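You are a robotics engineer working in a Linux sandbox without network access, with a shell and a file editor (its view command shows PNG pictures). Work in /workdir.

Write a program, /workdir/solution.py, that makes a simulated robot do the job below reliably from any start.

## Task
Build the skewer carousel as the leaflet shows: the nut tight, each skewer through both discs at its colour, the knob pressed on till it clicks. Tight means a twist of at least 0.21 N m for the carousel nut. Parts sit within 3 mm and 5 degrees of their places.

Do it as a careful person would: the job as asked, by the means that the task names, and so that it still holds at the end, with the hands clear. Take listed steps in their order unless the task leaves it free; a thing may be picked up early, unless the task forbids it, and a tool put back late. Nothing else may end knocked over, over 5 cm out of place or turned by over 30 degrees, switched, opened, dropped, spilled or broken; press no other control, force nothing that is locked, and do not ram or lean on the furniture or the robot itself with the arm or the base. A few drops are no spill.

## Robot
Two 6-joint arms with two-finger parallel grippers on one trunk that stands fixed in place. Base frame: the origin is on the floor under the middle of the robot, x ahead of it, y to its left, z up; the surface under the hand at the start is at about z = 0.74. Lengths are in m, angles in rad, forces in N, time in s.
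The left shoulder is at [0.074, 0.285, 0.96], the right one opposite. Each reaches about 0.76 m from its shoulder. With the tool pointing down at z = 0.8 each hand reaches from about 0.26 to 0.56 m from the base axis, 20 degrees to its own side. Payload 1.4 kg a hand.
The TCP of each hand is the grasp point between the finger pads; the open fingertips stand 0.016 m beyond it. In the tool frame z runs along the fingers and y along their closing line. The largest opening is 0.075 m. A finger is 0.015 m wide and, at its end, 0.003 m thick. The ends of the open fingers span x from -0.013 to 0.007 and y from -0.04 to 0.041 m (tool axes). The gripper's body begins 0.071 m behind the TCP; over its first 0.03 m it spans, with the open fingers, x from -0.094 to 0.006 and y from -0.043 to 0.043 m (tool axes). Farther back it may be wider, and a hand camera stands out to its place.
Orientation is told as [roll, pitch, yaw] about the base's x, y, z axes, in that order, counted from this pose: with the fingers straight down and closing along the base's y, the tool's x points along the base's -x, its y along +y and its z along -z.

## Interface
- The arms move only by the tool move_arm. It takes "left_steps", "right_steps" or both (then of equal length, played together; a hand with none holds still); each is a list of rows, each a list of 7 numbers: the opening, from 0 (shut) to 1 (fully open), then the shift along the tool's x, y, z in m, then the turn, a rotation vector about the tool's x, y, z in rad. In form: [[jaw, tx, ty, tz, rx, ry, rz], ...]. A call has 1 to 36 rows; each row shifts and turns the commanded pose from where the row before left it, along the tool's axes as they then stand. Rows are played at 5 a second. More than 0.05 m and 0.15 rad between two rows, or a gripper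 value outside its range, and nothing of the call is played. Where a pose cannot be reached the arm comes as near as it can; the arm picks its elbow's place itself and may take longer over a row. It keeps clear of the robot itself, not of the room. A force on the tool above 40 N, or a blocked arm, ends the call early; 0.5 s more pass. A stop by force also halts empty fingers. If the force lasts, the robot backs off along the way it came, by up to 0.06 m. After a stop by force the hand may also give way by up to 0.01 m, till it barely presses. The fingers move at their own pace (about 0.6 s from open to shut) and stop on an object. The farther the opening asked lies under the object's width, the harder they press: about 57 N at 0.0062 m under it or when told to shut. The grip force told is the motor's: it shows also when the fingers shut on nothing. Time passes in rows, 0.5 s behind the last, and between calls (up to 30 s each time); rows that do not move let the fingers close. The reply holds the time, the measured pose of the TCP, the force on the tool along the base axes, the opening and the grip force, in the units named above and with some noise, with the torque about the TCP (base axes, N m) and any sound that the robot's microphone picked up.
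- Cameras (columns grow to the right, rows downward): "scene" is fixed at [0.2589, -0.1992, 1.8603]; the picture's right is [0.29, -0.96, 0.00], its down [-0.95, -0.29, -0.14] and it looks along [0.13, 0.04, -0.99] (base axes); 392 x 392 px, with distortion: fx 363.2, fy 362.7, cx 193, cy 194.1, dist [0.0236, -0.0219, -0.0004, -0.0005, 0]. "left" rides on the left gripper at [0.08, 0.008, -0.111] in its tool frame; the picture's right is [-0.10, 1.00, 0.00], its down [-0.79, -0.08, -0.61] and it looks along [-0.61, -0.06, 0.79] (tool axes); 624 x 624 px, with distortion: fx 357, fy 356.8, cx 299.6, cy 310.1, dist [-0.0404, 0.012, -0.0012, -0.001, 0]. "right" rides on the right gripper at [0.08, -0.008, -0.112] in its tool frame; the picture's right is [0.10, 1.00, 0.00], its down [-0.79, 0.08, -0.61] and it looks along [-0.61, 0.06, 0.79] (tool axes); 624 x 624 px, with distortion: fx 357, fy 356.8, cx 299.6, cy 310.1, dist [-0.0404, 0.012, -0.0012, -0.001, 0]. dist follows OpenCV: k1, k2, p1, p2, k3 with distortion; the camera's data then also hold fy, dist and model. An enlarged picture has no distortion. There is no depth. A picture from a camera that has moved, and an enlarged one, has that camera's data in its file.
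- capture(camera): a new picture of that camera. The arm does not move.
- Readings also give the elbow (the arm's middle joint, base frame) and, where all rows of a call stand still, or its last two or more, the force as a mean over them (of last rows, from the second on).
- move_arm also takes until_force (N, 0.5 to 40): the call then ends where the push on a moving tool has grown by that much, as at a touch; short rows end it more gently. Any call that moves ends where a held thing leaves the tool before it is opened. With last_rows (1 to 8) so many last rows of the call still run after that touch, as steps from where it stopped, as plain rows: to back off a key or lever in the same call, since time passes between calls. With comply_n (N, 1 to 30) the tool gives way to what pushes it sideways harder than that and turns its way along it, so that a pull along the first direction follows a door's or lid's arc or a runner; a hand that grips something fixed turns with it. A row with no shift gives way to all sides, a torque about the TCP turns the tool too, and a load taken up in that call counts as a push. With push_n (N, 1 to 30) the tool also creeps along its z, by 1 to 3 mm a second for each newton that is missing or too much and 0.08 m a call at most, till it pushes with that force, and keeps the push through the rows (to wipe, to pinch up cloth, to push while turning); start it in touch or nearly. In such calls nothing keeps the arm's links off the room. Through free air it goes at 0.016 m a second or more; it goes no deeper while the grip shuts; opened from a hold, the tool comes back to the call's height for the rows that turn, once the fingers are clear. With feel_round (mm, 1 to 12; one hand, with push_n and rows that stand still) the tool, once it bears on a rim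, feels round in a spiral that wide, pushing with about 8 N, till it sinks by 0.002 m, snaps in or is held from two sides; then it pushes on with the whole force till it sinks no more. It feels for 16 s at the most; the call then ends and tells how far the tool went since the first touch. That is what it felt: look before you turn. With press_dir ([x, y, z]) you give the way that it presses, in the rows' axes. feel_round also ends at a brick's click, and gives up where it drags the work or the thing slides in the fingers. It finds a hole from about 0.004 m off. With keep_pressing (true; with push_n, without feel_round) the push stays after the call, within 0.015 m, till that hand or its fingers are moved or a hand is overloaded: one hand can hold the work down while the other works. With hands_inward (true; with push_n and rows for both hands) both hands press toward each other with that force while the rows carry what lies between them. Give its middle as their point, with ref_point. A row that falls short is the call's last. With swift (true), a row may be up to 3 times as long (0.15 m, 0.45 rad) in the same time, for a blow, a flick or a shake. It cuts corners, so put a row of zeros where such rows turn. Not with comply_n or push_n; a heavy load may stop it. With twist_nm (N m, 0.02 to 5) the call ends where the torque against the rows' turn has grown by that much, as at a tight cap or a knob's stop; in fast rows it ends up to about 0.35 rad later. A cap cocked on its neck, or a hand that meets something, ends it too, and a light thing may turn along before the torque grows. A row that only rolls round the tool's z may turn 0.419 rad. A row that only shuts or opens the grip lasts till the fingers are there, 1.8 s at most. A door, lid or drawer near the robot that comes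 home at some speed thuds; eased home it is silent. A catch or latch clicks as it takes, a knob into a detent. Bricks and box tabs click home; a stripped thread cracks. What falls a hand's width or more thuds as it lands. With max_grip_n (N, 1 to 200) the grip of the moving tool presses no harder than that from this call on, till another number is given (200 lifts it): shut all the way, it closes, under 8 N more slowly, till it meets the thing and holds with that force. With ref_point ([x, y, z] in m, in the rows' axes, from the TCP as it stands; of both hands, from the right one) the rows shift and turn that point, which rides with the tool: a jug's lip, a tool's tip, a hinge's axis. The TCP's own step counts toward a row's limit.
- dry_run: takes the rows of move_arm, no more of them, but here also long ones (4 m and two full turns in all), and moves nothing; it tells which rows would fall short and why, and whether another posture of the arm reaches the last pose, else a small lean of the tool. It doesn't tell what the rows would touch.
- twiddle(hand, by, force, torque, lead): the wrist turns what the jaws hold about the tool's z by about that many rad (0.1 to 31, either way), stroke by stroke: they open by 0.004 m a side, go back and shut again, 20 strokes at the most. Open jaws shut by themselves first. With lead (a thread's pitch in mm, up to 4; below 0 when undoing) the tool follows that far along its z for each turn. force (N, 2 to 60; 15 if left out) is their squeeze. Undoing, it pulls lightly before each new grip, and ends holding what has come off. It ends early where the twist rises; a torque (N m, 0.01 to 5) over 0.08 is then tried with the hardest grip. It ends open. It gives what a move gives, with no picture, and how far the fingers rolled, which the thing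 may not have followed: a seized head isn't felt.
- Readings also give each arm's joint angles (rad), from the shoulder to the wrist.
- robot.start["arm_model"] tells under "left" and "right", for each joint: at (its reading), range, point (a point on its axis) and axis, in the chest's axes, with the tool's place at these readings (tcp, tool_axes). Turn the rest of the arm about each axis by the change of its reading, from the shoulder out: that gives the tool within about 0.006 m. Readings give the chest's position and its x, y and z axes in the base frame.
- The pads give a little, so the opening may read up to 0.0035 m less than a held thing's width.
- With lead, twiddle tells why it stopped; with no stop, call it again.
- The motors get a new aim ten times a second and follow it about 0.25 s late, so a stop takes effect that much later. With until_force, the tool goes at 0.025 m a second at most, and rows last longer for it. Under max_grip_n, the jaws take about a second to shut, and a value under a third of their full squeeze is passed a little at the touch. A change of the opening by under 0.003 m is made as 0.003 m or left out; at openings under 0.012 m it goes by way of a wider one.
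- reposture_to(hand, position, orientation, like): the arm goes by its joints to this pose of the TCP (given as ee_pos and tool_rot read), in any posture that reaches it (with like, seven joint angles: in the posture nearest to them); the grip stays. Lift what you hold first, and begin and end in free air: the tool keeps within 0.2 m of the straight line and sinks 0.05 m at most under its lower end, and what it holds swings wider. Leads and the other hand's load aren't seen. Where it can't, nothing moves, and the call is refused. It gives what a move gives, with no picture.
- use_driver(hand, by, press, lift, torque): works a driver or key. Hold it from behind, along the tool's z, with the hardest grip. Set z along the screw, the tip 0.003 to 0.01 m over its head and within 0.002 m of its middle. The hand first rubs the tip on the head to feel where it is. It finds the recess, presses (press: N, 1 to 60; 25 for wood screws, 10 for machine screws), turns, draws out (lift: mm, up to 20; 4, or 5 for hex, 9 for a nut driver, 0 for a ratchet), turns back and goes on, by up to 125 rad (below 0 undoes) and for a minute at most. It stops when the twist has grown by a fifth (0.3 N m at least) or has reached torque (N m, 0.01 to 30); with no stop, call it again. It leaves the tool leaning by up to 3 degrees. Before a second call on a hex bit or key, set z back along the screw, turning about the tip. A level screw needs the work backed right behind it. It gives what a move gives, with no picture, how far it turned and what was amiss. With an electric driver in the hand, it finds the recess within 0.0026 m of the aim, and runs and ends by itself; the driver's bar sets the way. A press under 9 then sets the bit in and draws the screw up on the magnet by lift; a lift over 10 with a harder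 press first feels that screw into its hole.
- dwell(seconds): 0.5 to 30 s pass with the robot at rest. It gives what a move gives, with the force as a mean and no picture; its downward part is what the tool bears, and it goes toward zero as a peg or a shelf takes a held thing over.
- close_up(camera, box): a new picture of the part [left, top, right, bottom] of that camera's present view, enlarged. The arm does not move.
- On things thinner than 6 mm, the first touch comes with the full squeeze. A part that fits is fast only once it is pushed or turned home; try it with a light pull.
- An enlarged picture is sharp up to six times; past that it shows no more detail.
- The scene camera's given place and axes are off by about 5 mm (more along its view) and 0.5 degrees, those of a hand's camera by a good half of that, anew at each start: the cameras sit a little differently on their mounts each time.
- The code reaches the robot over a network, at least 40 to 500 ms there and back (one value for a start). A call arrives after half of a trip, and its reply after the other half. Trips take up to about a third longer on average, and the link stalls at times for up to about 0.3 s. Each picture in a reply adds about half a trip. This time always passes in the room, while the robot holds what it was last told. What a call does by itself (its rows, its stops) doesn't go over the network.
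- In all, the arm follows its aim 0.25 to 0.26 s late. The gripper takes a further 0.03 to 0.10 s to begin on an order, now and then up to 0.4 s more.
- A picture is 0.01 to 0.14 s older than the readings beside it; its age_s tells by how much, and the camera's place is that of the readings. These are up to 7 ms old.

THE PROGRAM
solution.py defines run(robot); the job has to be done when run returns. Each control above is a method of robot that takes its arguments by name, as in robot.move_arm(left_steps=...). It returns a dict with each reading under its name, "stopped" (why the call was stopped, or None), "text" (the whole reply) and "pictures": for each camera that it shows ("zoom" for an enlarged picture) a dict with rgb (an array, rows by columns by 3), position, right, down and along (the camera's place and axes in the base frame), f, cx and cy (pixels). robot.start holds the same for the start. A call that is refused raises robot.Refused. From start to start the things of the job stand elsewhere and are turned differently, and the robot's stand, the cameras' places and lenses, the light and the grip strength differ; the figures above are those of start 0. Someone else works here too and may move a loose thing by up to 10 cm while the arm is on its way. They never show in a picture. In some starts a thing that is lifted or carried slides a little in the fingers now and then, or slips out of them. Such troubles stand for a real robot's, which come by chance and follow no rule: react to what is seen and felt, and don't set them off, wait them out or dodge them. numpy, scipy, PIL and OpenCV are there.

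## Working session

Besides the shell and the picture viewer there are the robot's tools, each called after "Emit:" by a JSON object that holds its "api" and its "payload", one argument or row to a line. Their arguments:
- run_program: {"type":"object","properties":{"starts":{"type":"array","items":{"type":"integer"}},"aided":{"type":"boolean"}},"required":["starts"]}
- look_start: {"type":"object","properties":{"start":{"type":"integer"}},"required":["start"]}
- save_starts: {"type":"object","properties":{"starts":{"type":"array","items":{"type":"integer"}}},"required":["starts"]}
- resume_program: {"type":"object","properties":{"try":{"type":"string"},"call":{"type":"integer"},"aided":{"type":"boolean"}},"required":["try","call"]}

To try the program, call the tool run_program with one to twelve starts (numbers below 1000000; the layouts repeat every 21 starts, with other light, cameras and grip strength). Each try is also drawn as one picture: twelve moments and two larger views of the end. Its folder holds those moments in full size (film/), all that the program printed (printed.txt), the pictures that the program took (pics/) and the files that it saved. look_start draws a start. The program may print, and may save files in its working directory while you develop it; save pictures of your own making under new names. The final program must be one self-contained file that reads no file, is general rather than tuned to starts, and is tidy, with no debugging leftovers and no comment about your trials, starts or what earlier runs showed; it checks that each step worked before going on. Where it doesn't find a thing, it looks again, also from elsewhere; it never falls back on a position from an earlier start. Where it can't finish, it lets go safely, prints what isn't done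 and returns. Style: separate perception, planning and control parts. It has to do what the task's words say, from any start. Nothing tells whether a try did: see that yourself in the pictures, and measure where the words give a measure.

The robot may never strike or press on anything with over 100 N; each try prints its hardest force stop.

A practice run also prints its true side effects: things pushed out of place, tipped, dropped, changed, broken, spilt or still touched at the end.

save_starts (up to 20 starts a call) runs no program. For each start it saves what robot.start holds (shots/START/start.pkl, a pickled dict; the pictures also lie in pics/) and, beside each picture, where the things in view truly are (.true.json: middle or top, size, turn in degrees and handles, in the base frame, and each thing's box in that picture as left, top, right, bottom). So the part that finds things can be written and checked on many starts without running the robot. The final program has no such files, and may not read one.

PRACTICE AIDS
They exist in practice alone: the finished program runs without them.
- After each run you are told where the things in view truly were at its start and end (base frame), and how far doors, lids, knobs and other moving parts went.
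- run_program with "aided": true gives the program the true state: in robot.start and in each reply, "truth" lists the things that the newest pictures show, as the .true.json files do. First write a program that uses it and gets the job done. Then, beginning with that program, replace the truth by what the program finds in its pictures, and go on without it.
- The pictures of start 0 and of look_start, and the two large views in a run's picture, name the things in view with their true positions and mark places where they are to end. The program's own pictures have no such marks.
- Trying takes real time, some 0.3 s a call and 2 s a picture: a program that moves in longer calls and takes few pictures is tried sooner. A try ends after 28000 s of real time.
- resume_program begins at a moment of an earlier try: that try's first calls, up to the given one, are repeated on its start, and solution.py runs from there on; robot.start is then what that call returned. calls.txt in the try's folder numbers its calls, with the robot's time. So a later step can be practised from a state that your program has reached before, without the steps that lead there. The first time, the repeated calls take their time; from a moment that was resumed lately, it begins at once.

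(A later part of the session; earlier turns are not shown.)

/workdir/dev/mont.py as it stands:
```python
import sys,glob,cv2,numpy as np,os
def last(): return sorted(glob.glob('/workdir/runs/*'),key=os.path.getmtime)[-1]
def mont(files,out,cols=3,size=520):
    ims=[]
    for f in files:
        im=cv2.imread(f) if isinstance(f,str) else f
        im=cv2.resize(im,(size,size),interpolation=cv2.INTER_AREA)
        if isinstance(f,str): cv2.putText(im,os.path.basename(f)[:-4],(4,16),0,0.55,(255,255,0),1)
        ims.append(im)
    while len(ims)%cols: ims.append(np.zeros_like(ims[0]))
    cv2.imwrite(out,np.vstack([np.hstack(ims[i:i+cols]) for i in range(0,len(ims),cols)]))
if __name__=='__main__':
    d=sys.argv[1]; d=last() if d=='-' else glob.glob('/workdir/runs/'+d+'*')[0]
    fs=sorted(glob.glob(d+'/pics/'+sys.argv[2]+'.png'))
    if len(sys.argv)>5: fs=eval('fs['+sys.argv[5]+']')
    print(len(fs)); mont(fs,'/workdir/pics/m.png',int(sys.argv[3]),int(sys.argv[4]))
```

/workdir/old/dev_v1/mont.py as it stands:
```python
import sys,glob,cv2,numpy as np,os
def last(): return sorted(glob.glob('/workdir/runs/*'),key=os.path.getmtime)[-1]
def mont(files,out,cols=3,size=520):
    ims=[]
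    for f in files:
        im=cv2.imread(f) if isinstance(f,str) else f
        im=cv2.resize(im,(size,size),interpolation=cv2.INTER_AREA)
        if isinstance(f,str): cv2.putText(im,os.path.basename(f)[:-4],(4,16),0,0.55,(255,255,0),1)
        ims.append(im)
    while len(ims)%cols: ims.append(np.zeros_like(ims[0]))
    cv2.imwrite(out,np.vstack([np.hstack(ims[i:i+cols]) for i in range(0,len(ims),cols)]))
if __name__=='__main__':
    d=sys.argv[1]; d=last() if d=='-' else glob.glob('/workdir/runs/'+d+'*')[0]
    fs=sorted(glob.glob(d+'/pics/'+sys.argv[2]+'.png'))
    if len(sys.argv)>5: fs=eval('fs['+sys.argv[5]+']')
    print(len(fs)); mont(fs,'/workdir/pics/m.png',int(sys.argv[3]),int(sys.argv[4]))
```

```bash
cd /workdir; sed -n 165,472p runs/061_start1034/log.txt | cut -c1-200
```

```text
  [61 c126 r] found nut 0.72 tilt 2.1 err [11.5  0.8 -2.2] yaw -26.3 true tilt 0
DONE 1 find the parts call 126 t=331 real 248
haul right [487.6  24.8] [387.6   4.8]
    c127 r travel off [-1.  -1.7 -2.7] rot 0.7 F [3.2 1.2 0. ] Mz 0.00 gap 39.9
  [62 c128 r] look foot 0.82 tilt 0.5 err [16.   7.4 -0.6] yaw -0.8 true tilt 0 change [ 0.7  3.8 -0.6] [-0.4 -0.4 -0.3]
    c133 r haul off [9.3 1.7 0.9] rot 1.9 F [10.2  4.5  0.4] Mz 0.27 gap 14.1
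    c134 r haul off [14.6  1.6  4.4] rot 3.5 F [14.7  5.3 -4.1] Mz -0.39 gap 14.1
    c135 r haul off [15.6  4.5  8.6] rot 5.7 F [14.2  7.6 -0.1] Mz -0.18 gap 14.1
    c136 r haul off [6.7 1.2 3.7] rot 2.6 F [15.8  4.8  4. ] Mz 0.10 gap 14.1
    c137 r haul off [ 0.6 -2.1 -1.1] rot 1.3 F [11.4  1.2  3. ] Mz -0.51 gap 14.1
    c138 r haul off [4.9 0.6 0.9] rot 1.3 F [17.4  3.8  3.7] Mz 0.07 gap 14.1
    c139 r haul off [-2.5 -0.  -0.7] rot 0.6 F [15.7  3.6  1.9] Mz 0.11 gap 14.1
    c140 r haul off [-3.7 -0.1 -0.6] rot 0.8 F [15.4  3.6  1.6] Mz 0.14 gap 14.1
    c141 r haul off [ 3.7  0.1 -0.1] rot 1.0 F [16.9  2.3  1.7] Mz -0.05 gap 14.1
  [63 c148 r] look foot 0.76 tilt 0.2 err [15.   6.2  0.8] yaw -2.0 true tilt 0 change [ 1.5 -0.5  1. ] [-0.2  0.  -1.8]
pick drip pan left direct  cost 0.0 lean 50 at [ 394.  -211.3  745.4] tilt 1
    c149 r travel off [ 0.2 -0.9 -1.6] rot 0.4 F [ 0.3 -1.1 -1. ] Mz 0.01 gap 39.9
    c151 l travel off [-0.8 -1.2  1.5] rot 0.4 F [-1.   1.4  2.4] Mz -0.03 gap 46.0
  [64 c152 l] look drip pan 0.41 tilt 1.6 err [19.1  2.8  2.3] yaw 2.3 true tilt 0 change [9.1 0.8 5. ] [-1.  -1.7  2.3]
Trouble at "put the drip pan on": the drip pan is not where it was
   at call 152 sight < grip < pick_up < install < attempt
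    c157 l travel off [-1.   0.3  0.2] rot 0.4 F [-0.1 -2.4 -2.2] Mz 0.04 gap 46.0
    c158 r travel off [-0.3 -1.5  0.4] rot 0.3 F [-0.1  0.2  0.8] Mz 0.04 gap 39.9
    c160 r travel off [-1.3 -0.6 -0.9] rot 0.6 F [2.4 1.7 0.5] Mz -0.03 gap 39.9
    c162 r travel off [-0.1 -1.  -0.4] rot 0.4 F [-3.6 -0.4 -0.9] Mz -0.01 gap 39.9
    c164 r travel off [-1.7 -0.3  0.2] rot 0.5 F [-0.2 -0.6 -0.3] Mz 0.04 gap 39.9
  [65 c165 r] first drip pan 0.90 tilt 1.0 err [10.   3.6 -1.9] yaw 6.3 true tilt 0
    c166 r travel off [-0.5 -1.4 -0.7] rot 0.3 F [3.  1.3 0.7] Mz -0.09 gap 39.9
   pairs drip pan 1 0.90 0.88 | drip pan 3 0.55 0.88
   believe low 4 hue 1.00 apart 2.0 0.4
  [66 c167 r] found drip pan 0.90 tilt 1.0 err [10.   3.6 -1.9] yaw 0.4 true tilt 0
  [67 c167 r] found drip pan 0.89 tilt 0.9 err [10.2  1.8 -2.7] yaw 0.2 true tilt 0
    c168 r travel off [-0.9 -0.   0.6] rot 0.6 F [-0.5 -0.4  1.9] Mz 0.02 gap 39.9
  [68 c169 r] look drip pan 0.85 tilt 1.0 err [ 9.9  4.7 -3. ] yaw 0.2 true tilt 0 change [-0.2  2.2 -0.6] [ 0.   0.1 -0.1]
pick drip pan left direct  cost 0.0 lean 50 at [ 393.1 -211.   745.1] tilt 1
    c170 r travel off [ 0.2 -0.7 -1.6] rot 0.2 F [ 0.9 -0.6 -0.2] Mz -0.04 gap 39.9
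    c172 l travel off [-0.9 -0.9  2.1] rot 0.2 F [ 0.9 -0.2  1.5] Mz 0.03 gap 46.0
  [69 c173 l] look drip pan 0.42 tilt 1.0 err [13.1  0.3  5. ] yaw -1.3 true tilt 0 change [ 4.2 -2.1  7.9] [ 1.3 -0.9 -1.6]
  [70 c175 l] look drip pan 0.40 tilt 1.0 err [15.6  2.3 -1. ] yaw 1.0 true tilt 0 change [ 4.6 -0.7  0.3] [-1.  -0.7  0.5]
    c177 l sink off [ 0.4  1.  -1.5] rot 0.3 F [-2.   2.   0.5] Mz 0.04 gap 46.0
    c179 l shut off [ 0.2 -0.6 -0.2] rot 0.5 F [ 0.  -2.4  1.1] Mz 0.03 gap 31.5
  [71 c181 l] load drip pan 0.70 tilt 1.8 err [15.2 -1.   1.2] yaw 0.5 true tilt 2 change [ 4.2 -3.3  0.4] [ 0.5  0.2 -0. ]
    c182 l travel off [-4.6  3.6 -3.5] rot 1.9 F [-0.1  0.  -0.6] Mz 0.03 gap 31.5
  [72 c184 l] look foot 0.71 tilt 0.3 err [14.4  1.3  1.2] yaw -0.8 true tilt 0 change [ 1.  -4.9  1.1] [-0.2  0.2  0.1]
  [73 c185 l] load drip pan 0.63 tilt 2.0 err [15.7  2.7 -0.4] yaw 0.2 true tilt 2 change [ 0.4 -0.3 -0.2] [0. 0. 0.]
    c186 l sink off [-0.1  0.5 -0.2] rot 0.4 F [ 1.3 -1.1 -1.1] Mz 0.02 gap 31.5
    c186 l gate off [-0.1  0.5 -0.2] rot 0.4 F [ 1.3 -1.1 -1.1] Mz 0.02 gap 31.5
    c187 l sink off [0.  0.  0.5] rot 0.2 F [-1.3  0.2 -0.1] Mz -0.04 gap 31.5
    c188 l sink off [ 0.6 -0.1  0.3] rot 0.1 F [-0.2 -0.1 -0.4] Mz 0.00 gap 31.5
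    c188 l gate off [ 0.6 -0.1  0.3] rot 0.1 F [-0.2 -0.1 -0.4] Mz 0.00 gap 31.5
    c189 l sink off [ 2.2 -2.8  9.8] rot 1.2 F [-2.1  0.2 -0.2] Mz 0.05 gap 31.5 STOP
    c190 l sink off [ 2.6 -3.1  9.6] rot 1.1 F [-3.4  2.4  0.5] Mz 0.06 gap 31.5 STOP
BLOCKED at 149.7
  [74 c191 l] load drip pan 0.67 tilt 0.4 err [15.2  1.5 -1.1] yaw -0.2 true tilt 0 change [-0.4  0.2  0. ] [ 0.8  0.9 -0. ]
    c197 l sink off [-8.   0.  -1.3] rot 1.2 F [ 1.  -1.2 -0.8] Mz -0.02 gap 31.5 STOP
    c198 l sink off [-5.1  0.2 -3.3] rot 1.2 F [-3.7 -0.8 -1.8] Mz -0.03 gap 31.5
    c199 l sink off [-4.4  0.2 -2.9] rot 1.4 F [-6.5  1.5 -1.6] Mz -0.02 gap 31.5
    c202 l sink off [ 7.  -0.9 -6.7] rot 1.9 F [-2.3  0.6 -2.9] Mz 0.00 gap 31.5 STOP
    c203 l sink off [ 4.  -0.4 -9.1] rot 2.3 F [-1.5  0.4 -2.4] Mz -0.04 gap 31.5 STOP
    c204 l sink off [ 3.2 -0.6 -8.5] rot 2.0 F [-0.7  0.7 -2.9] Mz 0.02 gap 31.5 STOP
centre 0.3 width 2.8
    c210 l sink off [-3.9 -8.1 -0.9] rot 1.0 F [ 0.9 -0.1 -1.1] Mz -0.03 gap 31.5 STOP
    c211 l sink off [-5.3 -7.7 -2.3] rot 1.4 F [-0.4 -0.4 -2.2] Mz -0.04 gap 31.5 STOP
    c213 l sink off [-4.6  7.6 -3. ] rot 1.7 F [ 3.3 -2.7 -1.7] Mz 0.00 gap 31.5 STOP
    c214 l sink off [-3.1  5.  -4.2] rot 1.5 F [-1.9  2.9 -2.2] Mz -0.03 gap 31.5
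    c215 l sink off [ 0.2  0.8 -0.9] rot 0.3 F [-1.8  2.5 -1.4] Mz -0.02 gap 31.5
centre -4.0 width 6.4
    c219 l gate off [ 0.  -0.4  0.2] rot 0.2 F [-2.1  0.9 -2.4] Mz 0.02 gap 31.5
    c220 l sink off [-0.4 -1.8 13.5] rot 0.6 F [-1.9  2.3 -0.8] Mz -0.01 gap 31.2 STOP
    c221 l sink off [ 0.3 -1.3 11.9] rot 0.5 F [-5.3  3.7  2.3] Mz 0.12 gap 31.2 STOP
    c222 l sink off [ 1.2 -2.1 11.9] rot 0.7 F [-2.5  0.9  2. ] Mz 0.14 gap 31.2 STOP
BLOCKED at 152.0
    c223 l wriggle 5 off [ 1.1 -2.1  3.5] rot 1.1 F [-1.3  2.3  6.7] Mz 0.06 gap 31.2
    c224 l wriggle 6 off [ 1.5 -2.9  3.7] rot 2.4 F [-5.1  5.   5.3] Mz -0.10 gap 31.2
    c225 l wriggle 7 off [ 0.2 -2.6  1.7] rot 4.0 F [-2.9  2.4  1.9] Mz -0.05 gap 31.2
    c226 l wriggle 8 off [ 0.  -2.9  1.6] rot 5.2 F [-2.   3.4  2.7] Mz -0.25 gap 31.2
    c227 l wriggle 7 off [ 0.9 -2.2  1.2] rot 4.7 F [-1.8  1.8  4.3] Mz 0.00 gap 31.2
    c228 l sink off [ 1.2 -1.8  9.5] rot 0.6 F [-1.6  1.1 -1.3] Mz 0.00 gap 31.2 STOP
    c229 l sink off [ 1.8 -2.2 10.3] rot 0.4 F [-0.6  1.2 -1.3] Mz 0.02 gap 31.2 STOP
BLOCKED at 150.3
  [75 c230 l] slid drip pan 0.45 tilt 8.0 err [13.4  3.9  4.5] yaw 4.8 true tilt 11 change [-4.   3.7  5. ] [5.4 6.2 0.3]
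    c235 l sink off [-11.3   2.7  -4.9] rot 1.7 F [-0.1 -0.1 -0.5] Mz 0.02 gap 31.2 STOP
    c236 l sink off [-8.8  2.9 -5.9] rot 2.1 F [ 1.2 -1.6 -1.2] Mz 0.00 gap 31.2 STOP
    c237 l sink off [-9.7  2.2 -7.6] rot 2.6 F [ 0.1  0.  -0.6] Mz -0.01 gap 31.2 STOP
    c239 l sink off [ 5.3  3.8 -8.5] rot 2.5 F [-1.1  0.3 -1.9] Mz -0.02 gap 31.2 STOP
    c240 l sink off [ 4.7  3.7 -8.6] rot 2.1 F [ 2.8 -1.9  0.2] Mz 0.01 gap 31.2 STOP
centre 0.6 width -3.4
    c246 l sink off [-3.  -4.3 -6.2] rot 1.5 F [-1.6  0.9 -1.6] Mz 0.01 gap 31.2 STOP
    c247 l sink off [-3.5 -3.6 -5.3] rot 1.4 F [-2.1  0.4 -1. ] Mz 0.00 gap 31.2 STOP
    c249 l sink off [-4.6 10.3 -7.4] rot 2.0 F [ 1.7 -2.2 -1.4] Mz 0.04 gap 31.2 STOP
    c250 l sink off [-4.5  8.7 -7.9] rot 2.7 F [ 1.  -2.4 -0.3] Mz 0.02 gap 31.2 STOP
    c251 l sink off [-4.6  8.8 -8.3] rot 2.7 F [ 0.2  0.5 -0.6] Mz 0.00 gap 31.2 STOP
centre 3.7 width -1.2
    c256 l gate off [-1.6 -0.2 -1.4] rot 0.6 F [-3.8  2.3 -2.6] Mz -0.05 gap 31.2
    c257 l sink off [-2.1 -0.3 16.7] rot 0.6 F [-1.   1.5  1.5] Mz -0.07 gap 31.2 STOP
    c258 l sink off [-1.7 -0.8 16.6] rot 0.5 F [-1.6  0.1  0.5] Mz -0.02 gap 31.2 STOP
BLOCKED at 156.6
    c259 l wriggle 3 off [-1.8 -1.3  3.1] rot 1.1 F [-6.9  4.1  7.6] Mz 0.07 gap 31.2
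    c260 l wriggle 2 off [-1.8 -0.7  0.2] rot 2.9 F [-1.2 -0.9  1.2] Mz 0.03 gap 31.2
    c261 l sink off [-2.1 -1.3 11.9] rot 0.4 F [-0.9  1.3  1.9] Mz 0.02 gap 31.2 STOP
    c262 l sink off [-1.8 -1.4 12.1] rot 0.7 F [-3.2  1.   3.1] Mz 0.11 gap 31.2 STOP
BLOCKED at 152.1
  [76 c263 l] slid drip pan 0.63 tilt 6.2 err [15.4  2.5 -0.8] yaw 6.6 true tilt 6 change [ 0.5 -0.6 -4.1] [4.  4.8 0.6]
    c268 l gate off [-0.7 -0.5  0.6] rot 0.2 F [-1.  -2.6 -0.5] Mz -0.03 gap 31.2
    c269 l sink off [-1.6 -1.7 18.2] rot 0.8 F [-1.9  1.9  0.1] Mz 0.00 gap 31.2 STOP
    c270 l sink off [-1.5 -3.1 18.3] rot 1.2 F [ 1.2 -0.3 -2.3] Mz 0.00 gap 31.2 STOP
BLOCKED at 158.4
    c271 l wriggle 3 off [ 0.3 -1.9  4.4] rot 1.3 F [-2.4 -0.8 -0.1] Mz 0.03 gap 31.2
    c272 l wriggle 2 off [ 0.5 -1.8  4.4] rot 2.7 F [-2.9 -0.7  0.8] Mz 0.01 gap 31.2
    c273 l wriggle 1 off [ 0.4 -1.8  4.3] rot 4.6 F [-2.5 -1.2  0.3] Mz 0.03 gap 31.2
    c274 l wriggle 0 off [ 0.5 -1.9  4.1] rot 5.8 F [-0.8 -3.3 -0.7] Mz 0.07 gap 31.2
    c275 l wriggle 1 off [ 0.5 -1.2  3.2] rot 4.9 F [-4.6  1.3  1.5] Mz -0.01 gap 31.2
    c276 l wriggle 2 off [ 0.5 -1.4  3.3] rot 3.7 F [-0.7  0.1  1.3] Mz -0.08 gap 31.2
    c277 l wriggle 3 off [ 0.3 -1.5  3.4] rot 2.3 F [-1.1  0.8 -0.7] Mz -0.05 gap 31.2
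    c278 l wriggle 4 off [-0.2 -1.6  3.1] rot 1.0 F [0.4 0.7 2.5] Mz -0.06 gap 31.2
    c279 l wriggle 5 off [-0.4 -1.7  3.1] rot 0.9 F [0.1 0.4 1.6] Mz -0.11 gap 31.2
    c280 l wriggle 6 off [-0.8 -2.2  3.1] rot 2.4 F [-3.6  3.   3.2] Mz -0.09 gap 31.2
    c281 l wriggle 7 off [-0.8 -2.   3.1] rot 3.6 F [-0.8  3.1  4.2] Mz -0.13 gap 31.2
    c282 l wriggle 8 off [-1.3 -2.5  3. ] rot 5.1 F [-8.9  7.3  6. ] Mz -0.11 gap 31.2
    c283 l wriggle 7 off [-0.4 -1.6  2.8] rot 4.6 F [-3.1  1.   4. ] Mz 0.03 gap 31.2
    c284 l wriggle 6 off [ 0.2 -2.   3.7] rot 3.2 F [-2.9  1.1  3.2] Mz 0.00 gap 31.2
    c285 l wriggle 5 off [ 0.3 -2.2  3.8] rot 1.7 F [-3.5 -0.4  1.6] Mz 0.01 gap 31.2
    c286 l wriggle 4 off [ 0.3 -2.3  4.2] rot 0.3 F [-5.2  1.6  2. ] Mz 0.06 gap 31.2
    c287 l wriggle 3 off [ 0.4 -2.3  4.1] rot 1.6 F [-1.9  0.1  0.3] Mz 0.05 gap 31.2
    c288 l wriggle 2 off [ 0.6 -2.1  4.2] rot 2.9 F [-1.7 -2.2  1.5] Mz 0.05 gap 31.2
    c289 l sink off [-0.5 -2.9 18.2] rot 1.1 F [-1.7  1.5  0.2] Mz 0.00 gap 31.2 STOP
    c290 l sink off [-1.2 -3.8 18.2] rot 1.3 F [-0.8  0.3  0.3] Mz -0.04 gap 31.2 STOP
BLOCKED at 158.3
  [77 c291 l] load drip pan 0.73 tilt 0.6 err [14.7  0.8 -1.8] yaw 7.3 true tilt 0 change [-0.4  0.3  0. ] [ 0.7  1.  -0. ]
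    c297 l sink off [-11.6  -1.   -6.2] rot 1.6 F [-0.6  1.4 -2.1] Mz -0.01 gap 31.2 STOP
    c298 l sink off [-9.9 -2.  -7.3] rot 2.1 F [-0.5 -0.7  0. ] Mz -0.03 gap 31.2 STOP
    c299 l sink off [-9.4 -1.8 -7.5] rot 2.3 F [-4.3  1.5  0.3] Mz 0.03 gap 31.2 STOP
    c301 l sink off [ 4.7  1.9 -8.2] rot 2.3 F [0.3 0.1 1.6] Mz -0.07 gap 31.2 STOP
    c302 l sink off [ 3.8  2.4 -8.1] rot 1.7 F [-0.5  0.2 -0.1] Mz 0.02 gap 31.2 STOP
centre -1.0 width -3.9
    c308 l sink off [-1.6 -7.2 -4.4] rot 1.3 F [-0.8  0.1 -0.9] Mz -0.01 gap 31.2 STOP
    c309 l sink off [-3.3 -7.  -6.4] rot 2.2 F [-0.4 -0.5 -1. ] Mz -0.03 gap 31.2 STOP
    c311 l sink off [-7.5  8.1 -7.6] rot 2.3 F [ 1.6 -3.  -2.3] Mz -0.01 gap 31.2 STOP
    c312 l sink off [-7.3  7.8 -7.8] rot 1.6 F [ 3.  -3.1 -1.4] Mz 0.02 gap 31.2 STOP
centre 2.8 width -4.6
    c317 l gate off [-0.4 -1.9  0.6] rot 0.6 F [-0.6 -1.4 -0.6] Mz -0.03 gap 31.2
    c318 l sink off [-0.  -1.9 18.9] rot 0.7 F [-4.1  1.4  1.7] Mz -0.03 gap 31.2 STOP
    c319 l sink off [ 0.4 -2.  18.8] rot 1.0 F [-5.8  2.6  1.7] Mz 0.05 gap 31.2 STOP
BLOCKED at 158.9
    c320 l wriggle 5 off [ 0.9 -2.   4.3] rot 1.0 F [-4.5  2.6  2.6] Mz -0.08 gap 31.2
    c321 l wriggle 6 off [ 0.4 -2.2  4.2] rot 2.5 F [-3.2  2.8  2.6] Mz -0.08 gap 31.2
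    c322 l wriggle 7 off [ 0.8 -2.1  4.1] rot 4.2 F [-6.2  6.1  6. ] Mz -0.07 gap 31.2
    c323 l wriggle 8 off [ 0.4 -2.1  4.4] rot 5.4 F [-2.3  2.9  2.5] Mz -0.07 gap 31.2
    c324 l wriggle 7 off [ 0.2 -2.8  3.6] rot 4.6 F [-8.5  1.8  5.2] Mz 0.02 gap 31.2
    c325 l wriggle 6 off [-0.  -2.8  3. ] rot 2.9 F [-4.6  0.6  0.5] Mz 0.03 gap 31.2
    c326 l wriggle 5 off [ 0.1 -3.   2.9] rot 1.5 F [-2.7 -0.4  4.2] Mz -0.02 gap 31.2
    c327 l wriggle 4 off [ 0.1 -3.1  2.9] rot 0.3 F [-3.9 -0.4  4.3] Mz 0.05 gap 31.2
    c328 l wriggle 3 off [ 0.4 -3.1  3. ] rot 1.9 F [-1.  -2.4  1.1] Mz -0.01 gap 31.2
    c329 l wriggle 2 off [ 0.3 -3.2  3.1] rot 2.8 F [-0.2 -2.7  0.2] Mz 0.08 gap 31.2
    c330 l wriggle 1 off [ 0.3 -3.2  3.1] rot 4.6 F [ 1.3 -4.   0.3] Mz 0.05 gap 31.2
    c331 l wriggle 0 off [ 0.7 -3.4  2.7] rot 6.4 F [-3.4 -1.3  3.7] Mz 0.04 gap 31.2
    c332 l wriggle 1 off [ 0.5 -2.9  3. ] rot 5.3 F [-2.9  2.2  2.3] Mz -0.12 gap 31.2
    c333 l wriggle 2 off [ 0.4 -3.3  3.9] rot 3.9 F [-2.6  1.5  1.9] Mz -0.07 gap 31.2
    c334 l wriggle 3 off [ 0.5 -3.1  4. ] rot 2.2 F [-2.8  2.5  2.1] Mz -0.06 gap 31.2
    c335 l wriggle 4 off [ 0.9 -2.8  4.1] rot 0.6 F [-4.   3.3  2.3] Mz -0.08 gap 31.2
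    c336 l wriggle 5 off [ 0.6 -2.8  4.1] rot 1.2 F [-3.   2.8  3. ] Mz -0.05 gap 31.2
    c337 l wriggle 6 off [ 1.1 -2.3  4.1] rot 2.5 F [-5.   3.6  2.6] Mz -0.03 gap 31.2
    c338 l sink off [ 1.  -2.8 19.5] rot 0.3 F [-4.   1.4  0.7] Mz 0.04 gap 31.2 STOP
    c339 l sink off [ 0.8 -2.8 19.4] rot 0.2 F [-2.3  3.  -0.5] Mz -0.04 gap 31.2 STOP
BLOCKED at 159.4
  [78 c340 l] load drip pan 0.69 tilt 1.3 err [15.5  2.8 -0.7] yaw 8.6 true tilt 1 change [-0.3  0.3  0. ] [0.7 0.8 0. ]
    c345 l gate off [-2.3 -1.3  0.9] rot 1.1 F [-4.2 -2.  -0.8] Mz -0.06 gap 31.2
    c346 l sink off [-2.9 -3.2 18.5] rot 2.0 F [0.3 0.5 0.4] Mz -0.06 gap 31.2 STOP
    c347 l sink off [-2.4 -6.2 18.2] rot 3.1 F [-0.4  0.1  0.2] Mz -0.02 gap 31.2 STOP
BLOCKED at 158.3
    c348 l wriggle 3 off [-0.3 -3.5  4. ] rot 2.2 F [-2.3 -0.4 -0.2] Mz 0.06 gap 31.2
    c349 l wriggle 2 off [-0.6 -3.2  4.2] rot 3.6 F [-1.5 -3.1  0.2] Mz 0.06 gap 31.2
    c350 l wriggle 1 off [-0.6 -3.4  4.3] rot 4.9 F [-2.5 -2.8  0.1] Mz 0.05 gap 31.2
    c351 l wriggle 0 off [-0.5 -3.3  4.1] rot 6.1 F [-1.  -2.7  0.5] Mz 0.04 gap 31.2
    c352 l wriggle 1 off [-0.7 -2.9  3.3] rot 5.6 F [ 1.6 -0.2  1.1] Mz -0.07 gap 31.2
    c353 l wriggle 2 off [-1.  -3.3  3.1] rot 4.5 F [ 0.5 -0.1  2.5] Mz -0.04 gap 31.2
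    c354 l wriggle 3 off [-0.9 -2.9  3.2] rot 2.9 F [ 1.1 -1.   2. ] Mz -0.06 gap 31.2
    c355 l wriggle 4 off [-1.6 -3.1  3.5] rot 1.6 F [ 1.7 -0.4 -0.4] Mz -0.05 gap 31.2
    c356 l wriggle 5 off [-1.7 -3.   3.5] rot 0.8 F [-0.4  0.   2.2] Mz -0.06 gap 31.2
    c357 l wriggle 6 off [-2.  -3.1  3.4] rot 1.8 F [ 0.  -0.2  2.6] Mz -0.07 gap 31.2
    c358 l wriggle 7 off [-2.3 -3.3  3.4] rot 3.2 F [-0.7  0.5  2.4] Mz -0.05 gap 31.2
    c359 l wriggle 8 off [-2.2 -3.1  3.6] rot 5.2 F [ 2.1 -1.1  1.6] Mz -0.07 gap 31.2
    c360 l wriggle 7 off [-1.4 -3.1  4.3] rot 4.4 F [-1.8 -1.9  0.3] Mz 0.01 gap 31.2
    c361 l wriggle 6 off [-1.3 -3.4  4.3] rot 2.8 F [-2.3 -0.4  1.7] Mz 0.05 gap 31.2
    c362 l wriggle 5 off [-1.1 -3.1  4.2] rot 1.6 F [-0.9 -3.1  1.5] Mz 0.01 gap 31.2
    c363 l wriggle 4 off [-1.1 -3.2  4.2] rot 0.9 F [-3.6 -1.4  0.5] Mz 0.02 gap 31.2
    c364 l wriggle 3 off [-0.5 -3.2  4.5] rot 1.9 F [-3.6  0.4  1. ] Mz 0.00 gap 31.2
    c365 l wriggle 2 off [-0.5 -3.1  4.4] rot 3.5 F [-3.3 -2.6 -1.1] Mz 0.04 gap 31.2
    c366 l sink off [-2.  -5.  19.1] rot 1.6 F [-0.5  0.6 -1.1] Mz -0.03 gap 31.2 STOP
    c367 l sink off [-1.2 -6.3 18.4] rot 3.3 F [-0.9  0.4 -2.1] Mz -0.03 gap 31.2 STOP
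BLOCKED at 158.5
  [79 c368 l] load drip pan 0.74 tilt 2.9 err [15.   0.7 -1.6] yaw 8.0 true tilt 3 change [-0.1 -0.1 -0. ] [ 0. -0. -0.]
Trouble at "put the drip pan on": the drip pan does not go on the bar
   at call 369 pass_bar_top < put_in < install < attempt
    c374 l travel off [-4.9  3.9 -9.4] rot 2.4 F [-0.8  0.3 -1.1] Mz 0.00 gap 31.2
  [80 c376 l] look foot 0.59 tilt 2.5 err [12.8  3.9 -1.2] yaw 1.2 true tilt 0 change [-9.6 -0.3 -1.2] [ 1.7  1.8 -1.8]
  [81 c377 l] load drip pan 0.71 tilt 2.3 err [15.7  4.2 -0.4] yaw 8.3 true tilt 2 change [ 0.1 -0.  -0.1] [-0.1 -0.   0. ]
    c378 l sink off [-0.2 -0.4  0.6] rot 0.2 F [ 1.  -0.5  0.5] Mz 0.01 gap 31.2
    c378 l gate off [-0.2 -0.4  0.6] rot 0.2 F [ 1.  -0.5  0.5] Mz 0.01 gap 31.2
    c379 l sink off [-0.2  0.4 -0.2] rot 0.3 F [-0.6 -1.1  0.1] Mz -0.02 gap 31.2
    c380 l sink off [ 0.5 -0.7 -0.2] rot 0.5 F [-0.2 -0.4 -0.9] Mz 0.01 gap 31.2
    c384 l gate off [ 0.3 -0.1  0.5] rot 0.2 F [ 0.1 -1.  -0.6] Mz 0.01 gap 31.2
    c385 l sink off [ 0.7 -0.8 15.9] rot 0.7 F [-1.4  1.9 -1. ] Mz 0.07 gap 31.2 STOP
    c386 l sink off [ 1.  -1.8 15.4] rot 1.1 F [ 0.9 -0.2 -1.9] Mz -0.01 gap 31.2 STOP
BLOCKED at 155.5
  [82 c387 l] load drip pan 0.67 tilt 2.4 err [17.   3.2 -0.4] yaw 8.0 true tilt 2 change [-0.7  0.7  0.2] [ 2.2  2.4 -0. ]
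    c393 l sink off [-6.   1.3 -7. ] rot 1.6 F [ 0.2  1.  -1.3] Mz -0.04 gap 31.2 STOP
    c394 l sink off [-2.8  1.9 -4.9] rot 1.2 F [-2.5 -0.6 -1.7] Mz 0.04 gap 31.2
    c395 l sink off [-3.3  2.  -6.1] rot 1.6 F [-0.8  0.3 -0.1] Mz -0.01 gap 31.2 STOP
    c397 l sink off [10.7  1.  -6.9] rot 1.5 F [-2.3  2.3 -0.2] Mz -0.02 gap 31.2 STOP
    c398 l sink off [ 5.7  2.5 -6.4] rot 1.5 F [ 2.1 -2.6 -2. ] Mz 0.01 gap 31.2 STOP
    c399 l sink off [ 6.3  2.9 -6.5] rot 1.5 F [-0.4 -1.3 -0.4] Mz 0.03 gap 31.2 STOP
centre 2.1 width 3.1
    c405 l sink off [-3.6 -5.8 -6.2] rot 1.5 F [-0.2  0.4  0.8] Mz -0.03 gap 31.2 STOP
    c406 l sink off [-4.4 -4.9 -6.6] rot 1.5 F [-1.9  1.2  0. ] Mz -0.01 gap 31.2 STOP
    c408 l sink off [-2.9 10.1 -6.4] rot 1.7 F [ 0.4  0.7 -0.1] Mz -0.03 gap 31.2 STOP
    c409 l sink off [-2.7 10.1 -6.9] rot 1.3 F [ 2.6 -3.4 -0.1] Mz -0.01 gap 31.2 STOP
centre 3.1 width -2.9
    c414 l gate off [-1.  -1.1 -0.2] rot 0.5 F [-1.  -3.2 -2.9] Mz 0.03 gap 31.2
    c415 l sink off [-0.9 -3.1 15.7] rot 0.9 F [ 0.1  0.2 -1.4] Mz -0.01 gap 31.2 STOP
    c416 l sink off [-1.5 -3.7 15.6] rot 1.1 F [-1.2  1.  -0.4] Mz 0.00 gap 31.2 STOP
BLOCKED at 155.6
    c417 l wriggle 3 off [-0.3 -2.5  3.9] rot 1.6 F [-2.1 -3.3  0. ] Mz 0.19 gap 31.2
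    c418 l wriggle 2 off [-0.3 -2.5  4.2] rot 2.8 F [-2.8 -3.2  2.7] Mz 0.13 gap 31.2
    c419 l wriggle 1 off [-0.2 -2.5  4.5] rot 4.4 F [-1.6 -3.3  0.1] Mz 0.14 gap 31.2
    c420 l wriggle 0 off [-0.1 -2.6  4.3] rot 6.1 F [-2.9 -1.   3.6] Mz 0.22 gap 31.2
    c421 l wriggle 1 off [-0.2 -2.5  4. ] rot 5.2 F [-2.3  2.   3.1] Mz 0.01 gap 31.2
    c422 l wriggle 2 off [-0.2 -2.4  3.6] rot 3.7 F [-1.1  1.5  4.2] Mz -0.05 gap 31.2
    c423 l wriggle 3 off [-0.2 -2.6  3.5] rot 2.4 F [-2.2  1.3  0.8] Mz -0.04 gap 31.2
    c424 l wriggle 4 off [-0.5 -2.5  3.4] rot 0.9 F [-3.3  1.6  0.5] Mz -0.03 gap 31.2
    c425 l wriggle 5 off [-0.4 -2.1  2.9] rot 1.2 F [-0.3 -1.2  2.1] Mz -0.07 gap 31.2
    c426 l wriggle 6 off [-0.2 -2.5  3. ] rot 2.6 F [-1.6  0.   3.1] Mz -0.10 gap 31.2
    c427 l wriggle 7 off [-0.6 -2.3  2.7] rot 3.9 F [ 0.7 -1.3  1.1] Mz -0.05 gap 31.2
    c428 l wriggle 8 off [-0.3 -2.7  2.5] rot 5.7 F [-3.3  2.8  2.2] Mz -0.05 gap 31.2
    c429 l wriggle 7 off [-0.6 -2.8  2.5] rot 4.5 F [-2.8 -1.1  3.9] Mz 0.14 gap 31.2
    c430 l wriggle 6 off [-0.5 -2.9  2.6] rot 3.7 F [-3.3 -1.3  2.8] Mz 0.37 gap 31.2
    c431 l wriggle 7 off [-0.3 -2.6  2.7] rot 4.3 F [-2.3  0.   1.3] Mz 0.02 gap 31.2
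    c432 l wriggle 8 off [-0.2 -2.6  2.6] rot 5.6 F [-5.2  2.   2.2] Mz -0.05 gap 31.2
    c433 l wriggle 7 off [-0.7 -3.   2.5] rot 4.6 F [-2.1  0.8  2.4] Mz 0.10 gap 31.2
    c434 l wriggle 6 off [-0.4 -3.   2.7] rot 3.6 F [-3.3 -0.5  2.5] Mz 0.41 gap 31.2
    c435 l sink off [-0.7 -3.6 14.6] rot 1.7 F [-3.6  2.2  0.5] Mz 0.10 gap 31.2 STOP
    c436 l sink off [-0.9 -4.3 14.7] rot 1.6 F [-4.3  3.3  0.7] Mz 0.10 gap 31.2 STOP
BLOCKED at 154.7
  [83 c437 l] load drip pan 0.67 tilt 1.6 err [17.3  2.7 -0.4] yaw 8.5 true tilt 2 change [-0.3  0.3  0.1] [ 0.7  0.9 -0. ]
    c443 l sink off [-10.2  -0.3  -5.2] rot 1.2 F [ 1.9 -1.1 -2.5] Mz -0.01 gap 31.2 STOP
    c444 l sink off [-6.1 -0.7 -5.6] rot 2.0 F [ 0.  -0.4 -0.9] Mz -0.01 gap 31.2 STOP
    c445 l sink off [-5.4  0.  -6.2] rot 1.8 F [-3.7  1.6  1. ] Mz 0.01 gap 31.2
    c447 l sink off [ 8.3  0.1 -6.7] rot 1.9 F [ 1.6 -2.2  0.3] Mz 0.00 gap 31.2 STOP
    c448 l sink off [ 7.6  0.8 -6.7] rot 1.7 F [-2.   1.6  0.2] Mz 0.04 gap 31.2 STOP
centre 1.9 width -0.4
    c454 l sink off [-3.3 -8.  -5.7] rot 1.9 F [ 0.  -0.9 -1.2] Mz 0.02 gap 31.2 STOP
    c455 l sink off [-4.7 -7.7 -6.6] rot 2.0 F [-1.3 -0.7 -0.3] Mz -0.02 gap 31.2 STOP
    c457 l sink off [-5.5  7.5 -7. ] rot 2.3 F [ 2.5 -3.3 -1.2] Mz 0.02 gap 31.2 STOP
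    c458 l sink off [-4.1  4.4 -8.2] rot 1.8 F [-0.3  2.1 -1.9] Mz -0.04 gap 31.2
    c459 l sink off [-0.9  1.7 -4. ] rot 1.2 F [-4.3  4.1 -2.4] Mz 0.04 gap 31.2
centre -0.1 width -2.9
    c465 l gate off [-1.5 -1.1 -0.7] rot 0.6 F [-2.3 -3.4 -2.4] Mz 0.00 gap 31.2
    c466 l sink off [-2.9 -2.7 15.7] rot 1.6 F [-0.2 -1.1 -1.4] Mz 0.00 gap 31.2 STOP
    c467 l sink off [-2.6 -3.4 14.4] rot 1.6 F [-2.1  1.9  1.4] Mz -0.05 gap 31.2 STOP
    c468 l sink off [-1.7 -4.9 14. ] rot 1.7 F [ 0.8 -1.3 -2.6] Mz -0.03 gap 31.2 STOP
BLOCKED at 154.0
    c469 l wriggle 3 off [-0.9 -3.8  3.1] rot 2.1 F [ 1.4 -4.2 -2.5] Mz 0.02 gap 31.2
    c470 l wriggle 2 off [-0.7 -3.7  3.2] rot 3.6 F [ 5.7 -8.1 -3.8] Mz 0.10 gap 31.2
    c471 l wriggle 1 off [-0.6 -3.8  3.2] rot 4.3 F [ 2.4 -8.3 -3.5] Mz 0.33 gap 31.2
    c472 l wriggle 2 off [-0.6 -3.4  3.2] rot 4.0 F [ 5.4 -5.9 -4.3] Mz -0.01 gap 31.2
    c473 l wriggle 3 off [-0.8 -3.3  2.9] rot 2.5 F [ 4.4 -4.4 -1.8] Mz -0.04 gap 31.2
    c474 l wriggle 4 off [-1.5 -3.8  3.2] rot 1.1 F [ 7.  -5.2 -2.5] Mz -0.21 gap 31.2
    c475 l wriggle 5 off [-1.9 -4.2  3.5] rot 0.5 F [ 5.1 -4.2 -1.9] Mz -0.27 gap 31.2
    c476 l wriggle 4 off [-0.9 -3.6  3.5] rot 0.4 F [ 1.9 -4.1 -0.4] Mz -0.05 gap 31.2
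    c477 l wriggle 3 off [-1.3 -3.3  3.1] rot 1.9 F [ 3.  -5.1 -2.5] Mz -0.01 gap 31.2
    c478 l wriggle 2 off [-0.9 -3.5  3.2] rot 3.1 F [ 2.1 -4.  -2.8] Mz 0.03 gap 31.2
    c479 l wriggle 1 off [-1.  -3.2  2.9] rot 4.2 F [ 1.6 -7.4 -3.3] Mz 0.43 gap 31.2
    c480 l wriggle 2 off [-0.8 -2.8  3.1] rot 3.7 F [ 6.2 -6.2 -4.7] Mz 0.02 gap 31.2
    c481 l wriggle 3 off [-1.2 -3.   2.7] rot 2.2 F [ 1.5 -2.  -0.3] Mz -0.06 gap 31.2
    c482 l wriggle 4 off [-1.7 -3.7  3. ] rot 1.3 F [ 3.4 -2.2  0.6] Mz -0.22 gap 31.2
    c483 l wriggle 5 off [-2.7 -4.4  3.2] rot 0.2 F [ 5.2 -3.6 -3.6] Mz -0.35 gap 31.2
    c484 l wriggle 4 off [-1.4 -3.1  3. ] rot 0.9 F [ 4.8 -6.8 -3.4] Mz -0.01 gap 31.2
    c485 l wriggle 3 off [-1.6 -3.   2.5] rot 1.8 F [ 1.  -4.1 -1. ] Mz 0.03 gap 31.2
    c486 l wriggle 2 off [-1.5 -2.9  2.5] rot 2.9 F [ 2.5 -5.8 -3.4] Mz 0.13 gap 31.2
    c487 l sink off [-1.4 -4.  12.7] rot 1.5 F [-3.   1.6 -1.2] Mz 0.10 gap 31.2 STOP
    c488 l sink off [-1.5 -4.4 12.6] rot 1.4 F [-3.7  4.   0.6] Mz 0.12 gap 31.2 STOP
BLOCKED at 152.6
  [84 c489 l] slid drip pan 0.62 tilt 5.9 err [17.2  3.6 -0.2] yaw 9.6 true tilt 6 change [-1.3  1.1  0.3] [4.1 4.9 0.4]
    c494 l gate off [-5.3 -1.2 -4.1] rot 1.8 F [-15.4   9.    0.2] Mz -0.07 gap 31.2
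    c495 l sink off [-5.9 -3.8 14.1] rot 2.7 F [-9.4 12.4  4.6] Mz -0.12 gap 31.2 STOP
    c496 l sink off [-6.8 -3.9 12.9] rot 3.5 F [-8.7 13.7  4.8] Mz -0.01 gap 31.2 STOP
BLOCKED at 152.9
    c497 l wriggle 3 off [-4.5 -4.4  4.4] rot 3.1 F [-15.6  14.8   6.5] Mz 0.07 gap 31.2
    c498 l wriggle 2 off [-3.7 -3.5  4. ] rot 4.2 F [-13.   15.4   6.8] Mz -0.04 gap 31.2
    c499 l wriggle 1 off [-3.2 -1.6  3. ] rot 5.2 F [-12.4  13.6   6.9] Mz 0.16 gap 31.2
    c500 l wriggle 0 off [-2.8 -1.5  2.7] rot 6.5 F [-13.1  12.4   8.7] Mz 0.21 gap 31.2
    c501 l wriggle 1 off [-2.7 -1.6  2.4] rot 5.7 F [-8.8 15.6  5.5] Mz -0.02 gap 31.2
    c502 l wriggle 2 off [-3.6 -1.8  1.9] rot 4.5 F [-7.7 15.2  9.2] Mz -0.23 gap 31.2
    c503 l wriggle 3 off [-4.5 -3.2  1.8] rot 3.6 F [-9.2 15.1  7. ] Mz -0.18 gap 31.2
    c504 l wriggle 4 off [-4.8 -3.4  1.7] rot 1.9 F [-12.9  15.3   6.7] Mz -0.23 gap 31.2
    c505 l wriggle 5 off [-5.6 -4.3  1.4] rot 0.9 F [-10.4  14.2  10.1] Mz -0.41 gap 31.2
    c506 l sink off [-6.6 -5.6 10.4] rot 2.1 F [-3.2  3.4  0.6] Mz 0.00 gap 31.2 STOP
    c507 l sink off [-3.9 -3.1 -0.4] rot 1.4 F [-5.3  2.3  3.4] Mz 0.08 gap 31.2
    c508 l sink off [-3.6 -2.8 -0.3] rot 1.2 F [-2.7 -0.9  1.4] Mz -0.04 gap 31.2
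    c509 l sink off [-4.9 -4.4 12.2] rot 2.0 F [ 4.6 -6.5 -6.7] Mz 0.01 gap 31.2 STOP
    c510 l sink off [-3.1 -3.9  5.4] rot 1.8 F [-2.3 -1.5  2.3] Mz 0.00 gap 31.2
    c511 l sink off [-2.9 -3.5  3.5] rot 1.5 F [-4.1 -2.6  1.2] Mz 0.01 gap 31.2
    c512 l sink off [-2.6 -3.   2.9] rot 1.3 F [-6.  -2.7  4.6] Mz 0.00 gap 31.2
release at 96.0 planned 93.0 seat 12.0
   HEARD thud at call 514 t=762
  [85 c516 l] look foot 0.71 tilt 0.2 err [19.7  1.5  0. ] yaw 1.4 true tilt 0 change [ 1.1 -4.   0.1] [-0.1 -0.2 -6.1]
  [86 c517 l] rider drip pan 0.67 tilt 0.1 err [19.1  3.2 -0.1] yaw 5.2 true tilt 0 change [-0.   0.1 -0.1] [-0.1  0.  -0.1]
DONE 2 put the drip pan on call 517 t=764 real 501
```

```bash
cd /workdir; cat dev/blocks.py; for r in 053 057 061; do python3 dev/blocks.py $r; done; ls runs | cut -d_ -f1 | uniq -c | tail -25
```

```text
import sys,glob,re
for pat in sys.argv[1:]:
  for f in sorted(glob.glob('/workdir/runs/%s*/log.txt'%pat)):
    out=[];cur=[];fy=ly=''
    for l in open(f):
        m=re.search(r'\] (look foot|load [a-z ]+|slid [a-z ]+) [01]\.\d\d.*yaw (\S+)',l)
        if m:
            if 'foot' in m[1]: fy=m[2]
            else: ly=m[2]
        if l.startswith('BLOCKED'): cur.append(('s' if 'still' in l else '')+'%.0f'%float(l.split()[-1])+('(%s/%s)'%(fy,ly) if not cur and 140<float(l.split()[-1])<162 else ''))
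        if l.startswith('DONE') and cur: out.append(' '.join(l.split()[2:-6]).replace('put ','').replace('the ','')[:14]+':'+','.join(cur[:6])); cur=[]
    print(f[14:-8],' | '.join(out))
053_start42 short spacer:154(6.6/-1.0) | silver disc:154(1.7/-0.6) | nut:191
053_start44 red skewer 4:137,136
053_start48 
053_start54 
053_start55 drip pan:154(1.7/-0.6),153 | nut:190,190,189
057_start35 nut:190,190,189 | red skewer 2:131 | green skewer 1:132 | green skewer 3:131 | green skewer 4:132
057_start37 drip pan:154(2.2/-0.7),154 | green skewer 4:131
057_start38 nut:189,190,190 | red skewer 2:132 | red skewer 4:131,132,131,132,132 | knob:190,190
057_start39 short spacer:153(2.6/1.2) | red skewer 1:130
057_start40 drip pan:188,188,188 | brass collar:154(-0.4/0.2) | nut:189
061_start1016 green skewer 1:131,132,131 | green skewer 2:132 | green skewer 4:132
061_start1024 
061_start1025 
061_start1034 drip pan:150(-0.8/0.2),152,150,157,152,158 | short spacer:154(2.7/0.3)
061_start97 long spacer:154(-0.8/-6.0) | nut:190,191,190 | red skewer 2:132 | knob:190,190
      1 035
      1 036
      1 037
      5 038
      1 039
      1 040
      1 041
      5 042
      5 043
      1 044
      1 045
      1 046
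      1 047
      1 048
      1 049
      1 050
      1 051
      1 052
      5 053
      1 054
      1 055
      1 056
      5 057
      5 058
      5 061
```

```bash
cd /workdir; cat dev/dm.py; python3 dev/dm.py 061_start1034 72 73 74 75 76 77 3 520
```

```text
import sys,glob; sys.path.insert(0,'/workdir/dev')
from mont import mont; from viz import rundir
fs=sorted(glob.glob(rundir(sys.argv[1])+'/**/*.jpg',recursive=True)); import cv2
sel=eval('np.r_['+sys.argv[2]+']',{'np':__import__('numpy')})
ims=[cv2.imread(fs[i-1]) for i in sel if i<=len(fs)]
mont(ims,'/workdir/pics/m.png',int(sys.argv[3]) if len(sys.argv)>3 else 4,int(sys.argv[4]) if len(sys.argv)>4 else 400)
```

```bash
cd /workdir; python3 dev/dm.py 061_start1034 72:78 3 520
```

```text
(no output)
```

View /workdir/pics/m.png

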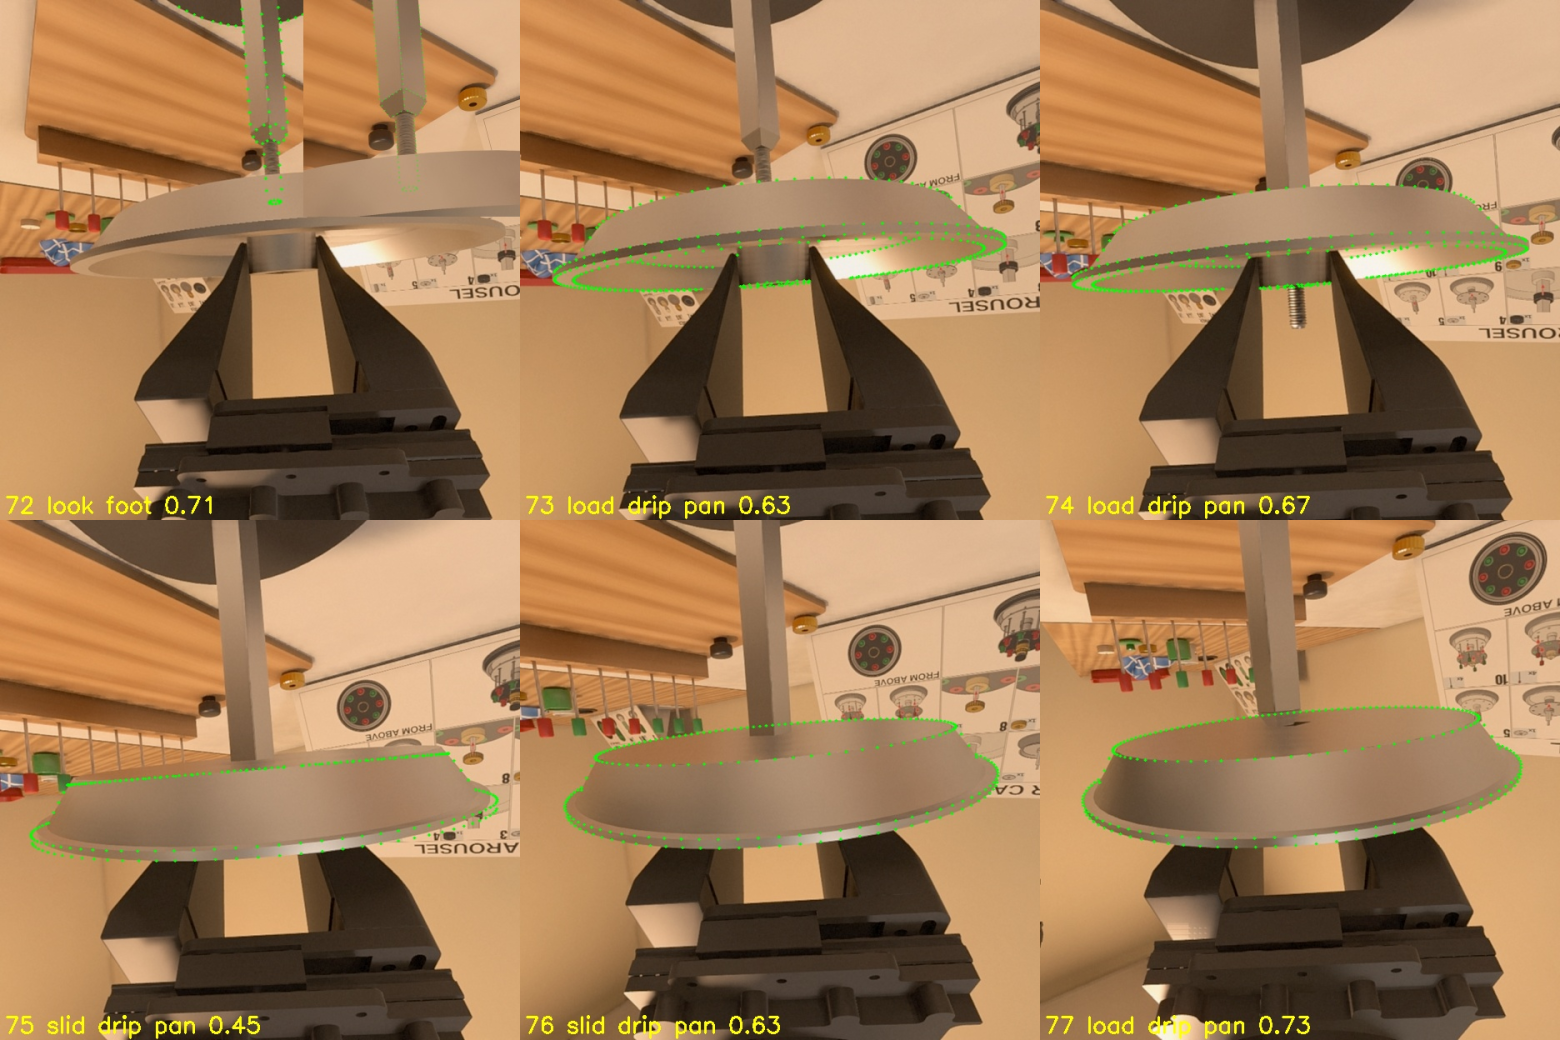

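```bash
cd /workdir; python3 dev/dm.py 061_start1034 64,68,69,70,71,84 3 520
```

```text
(no output)
```

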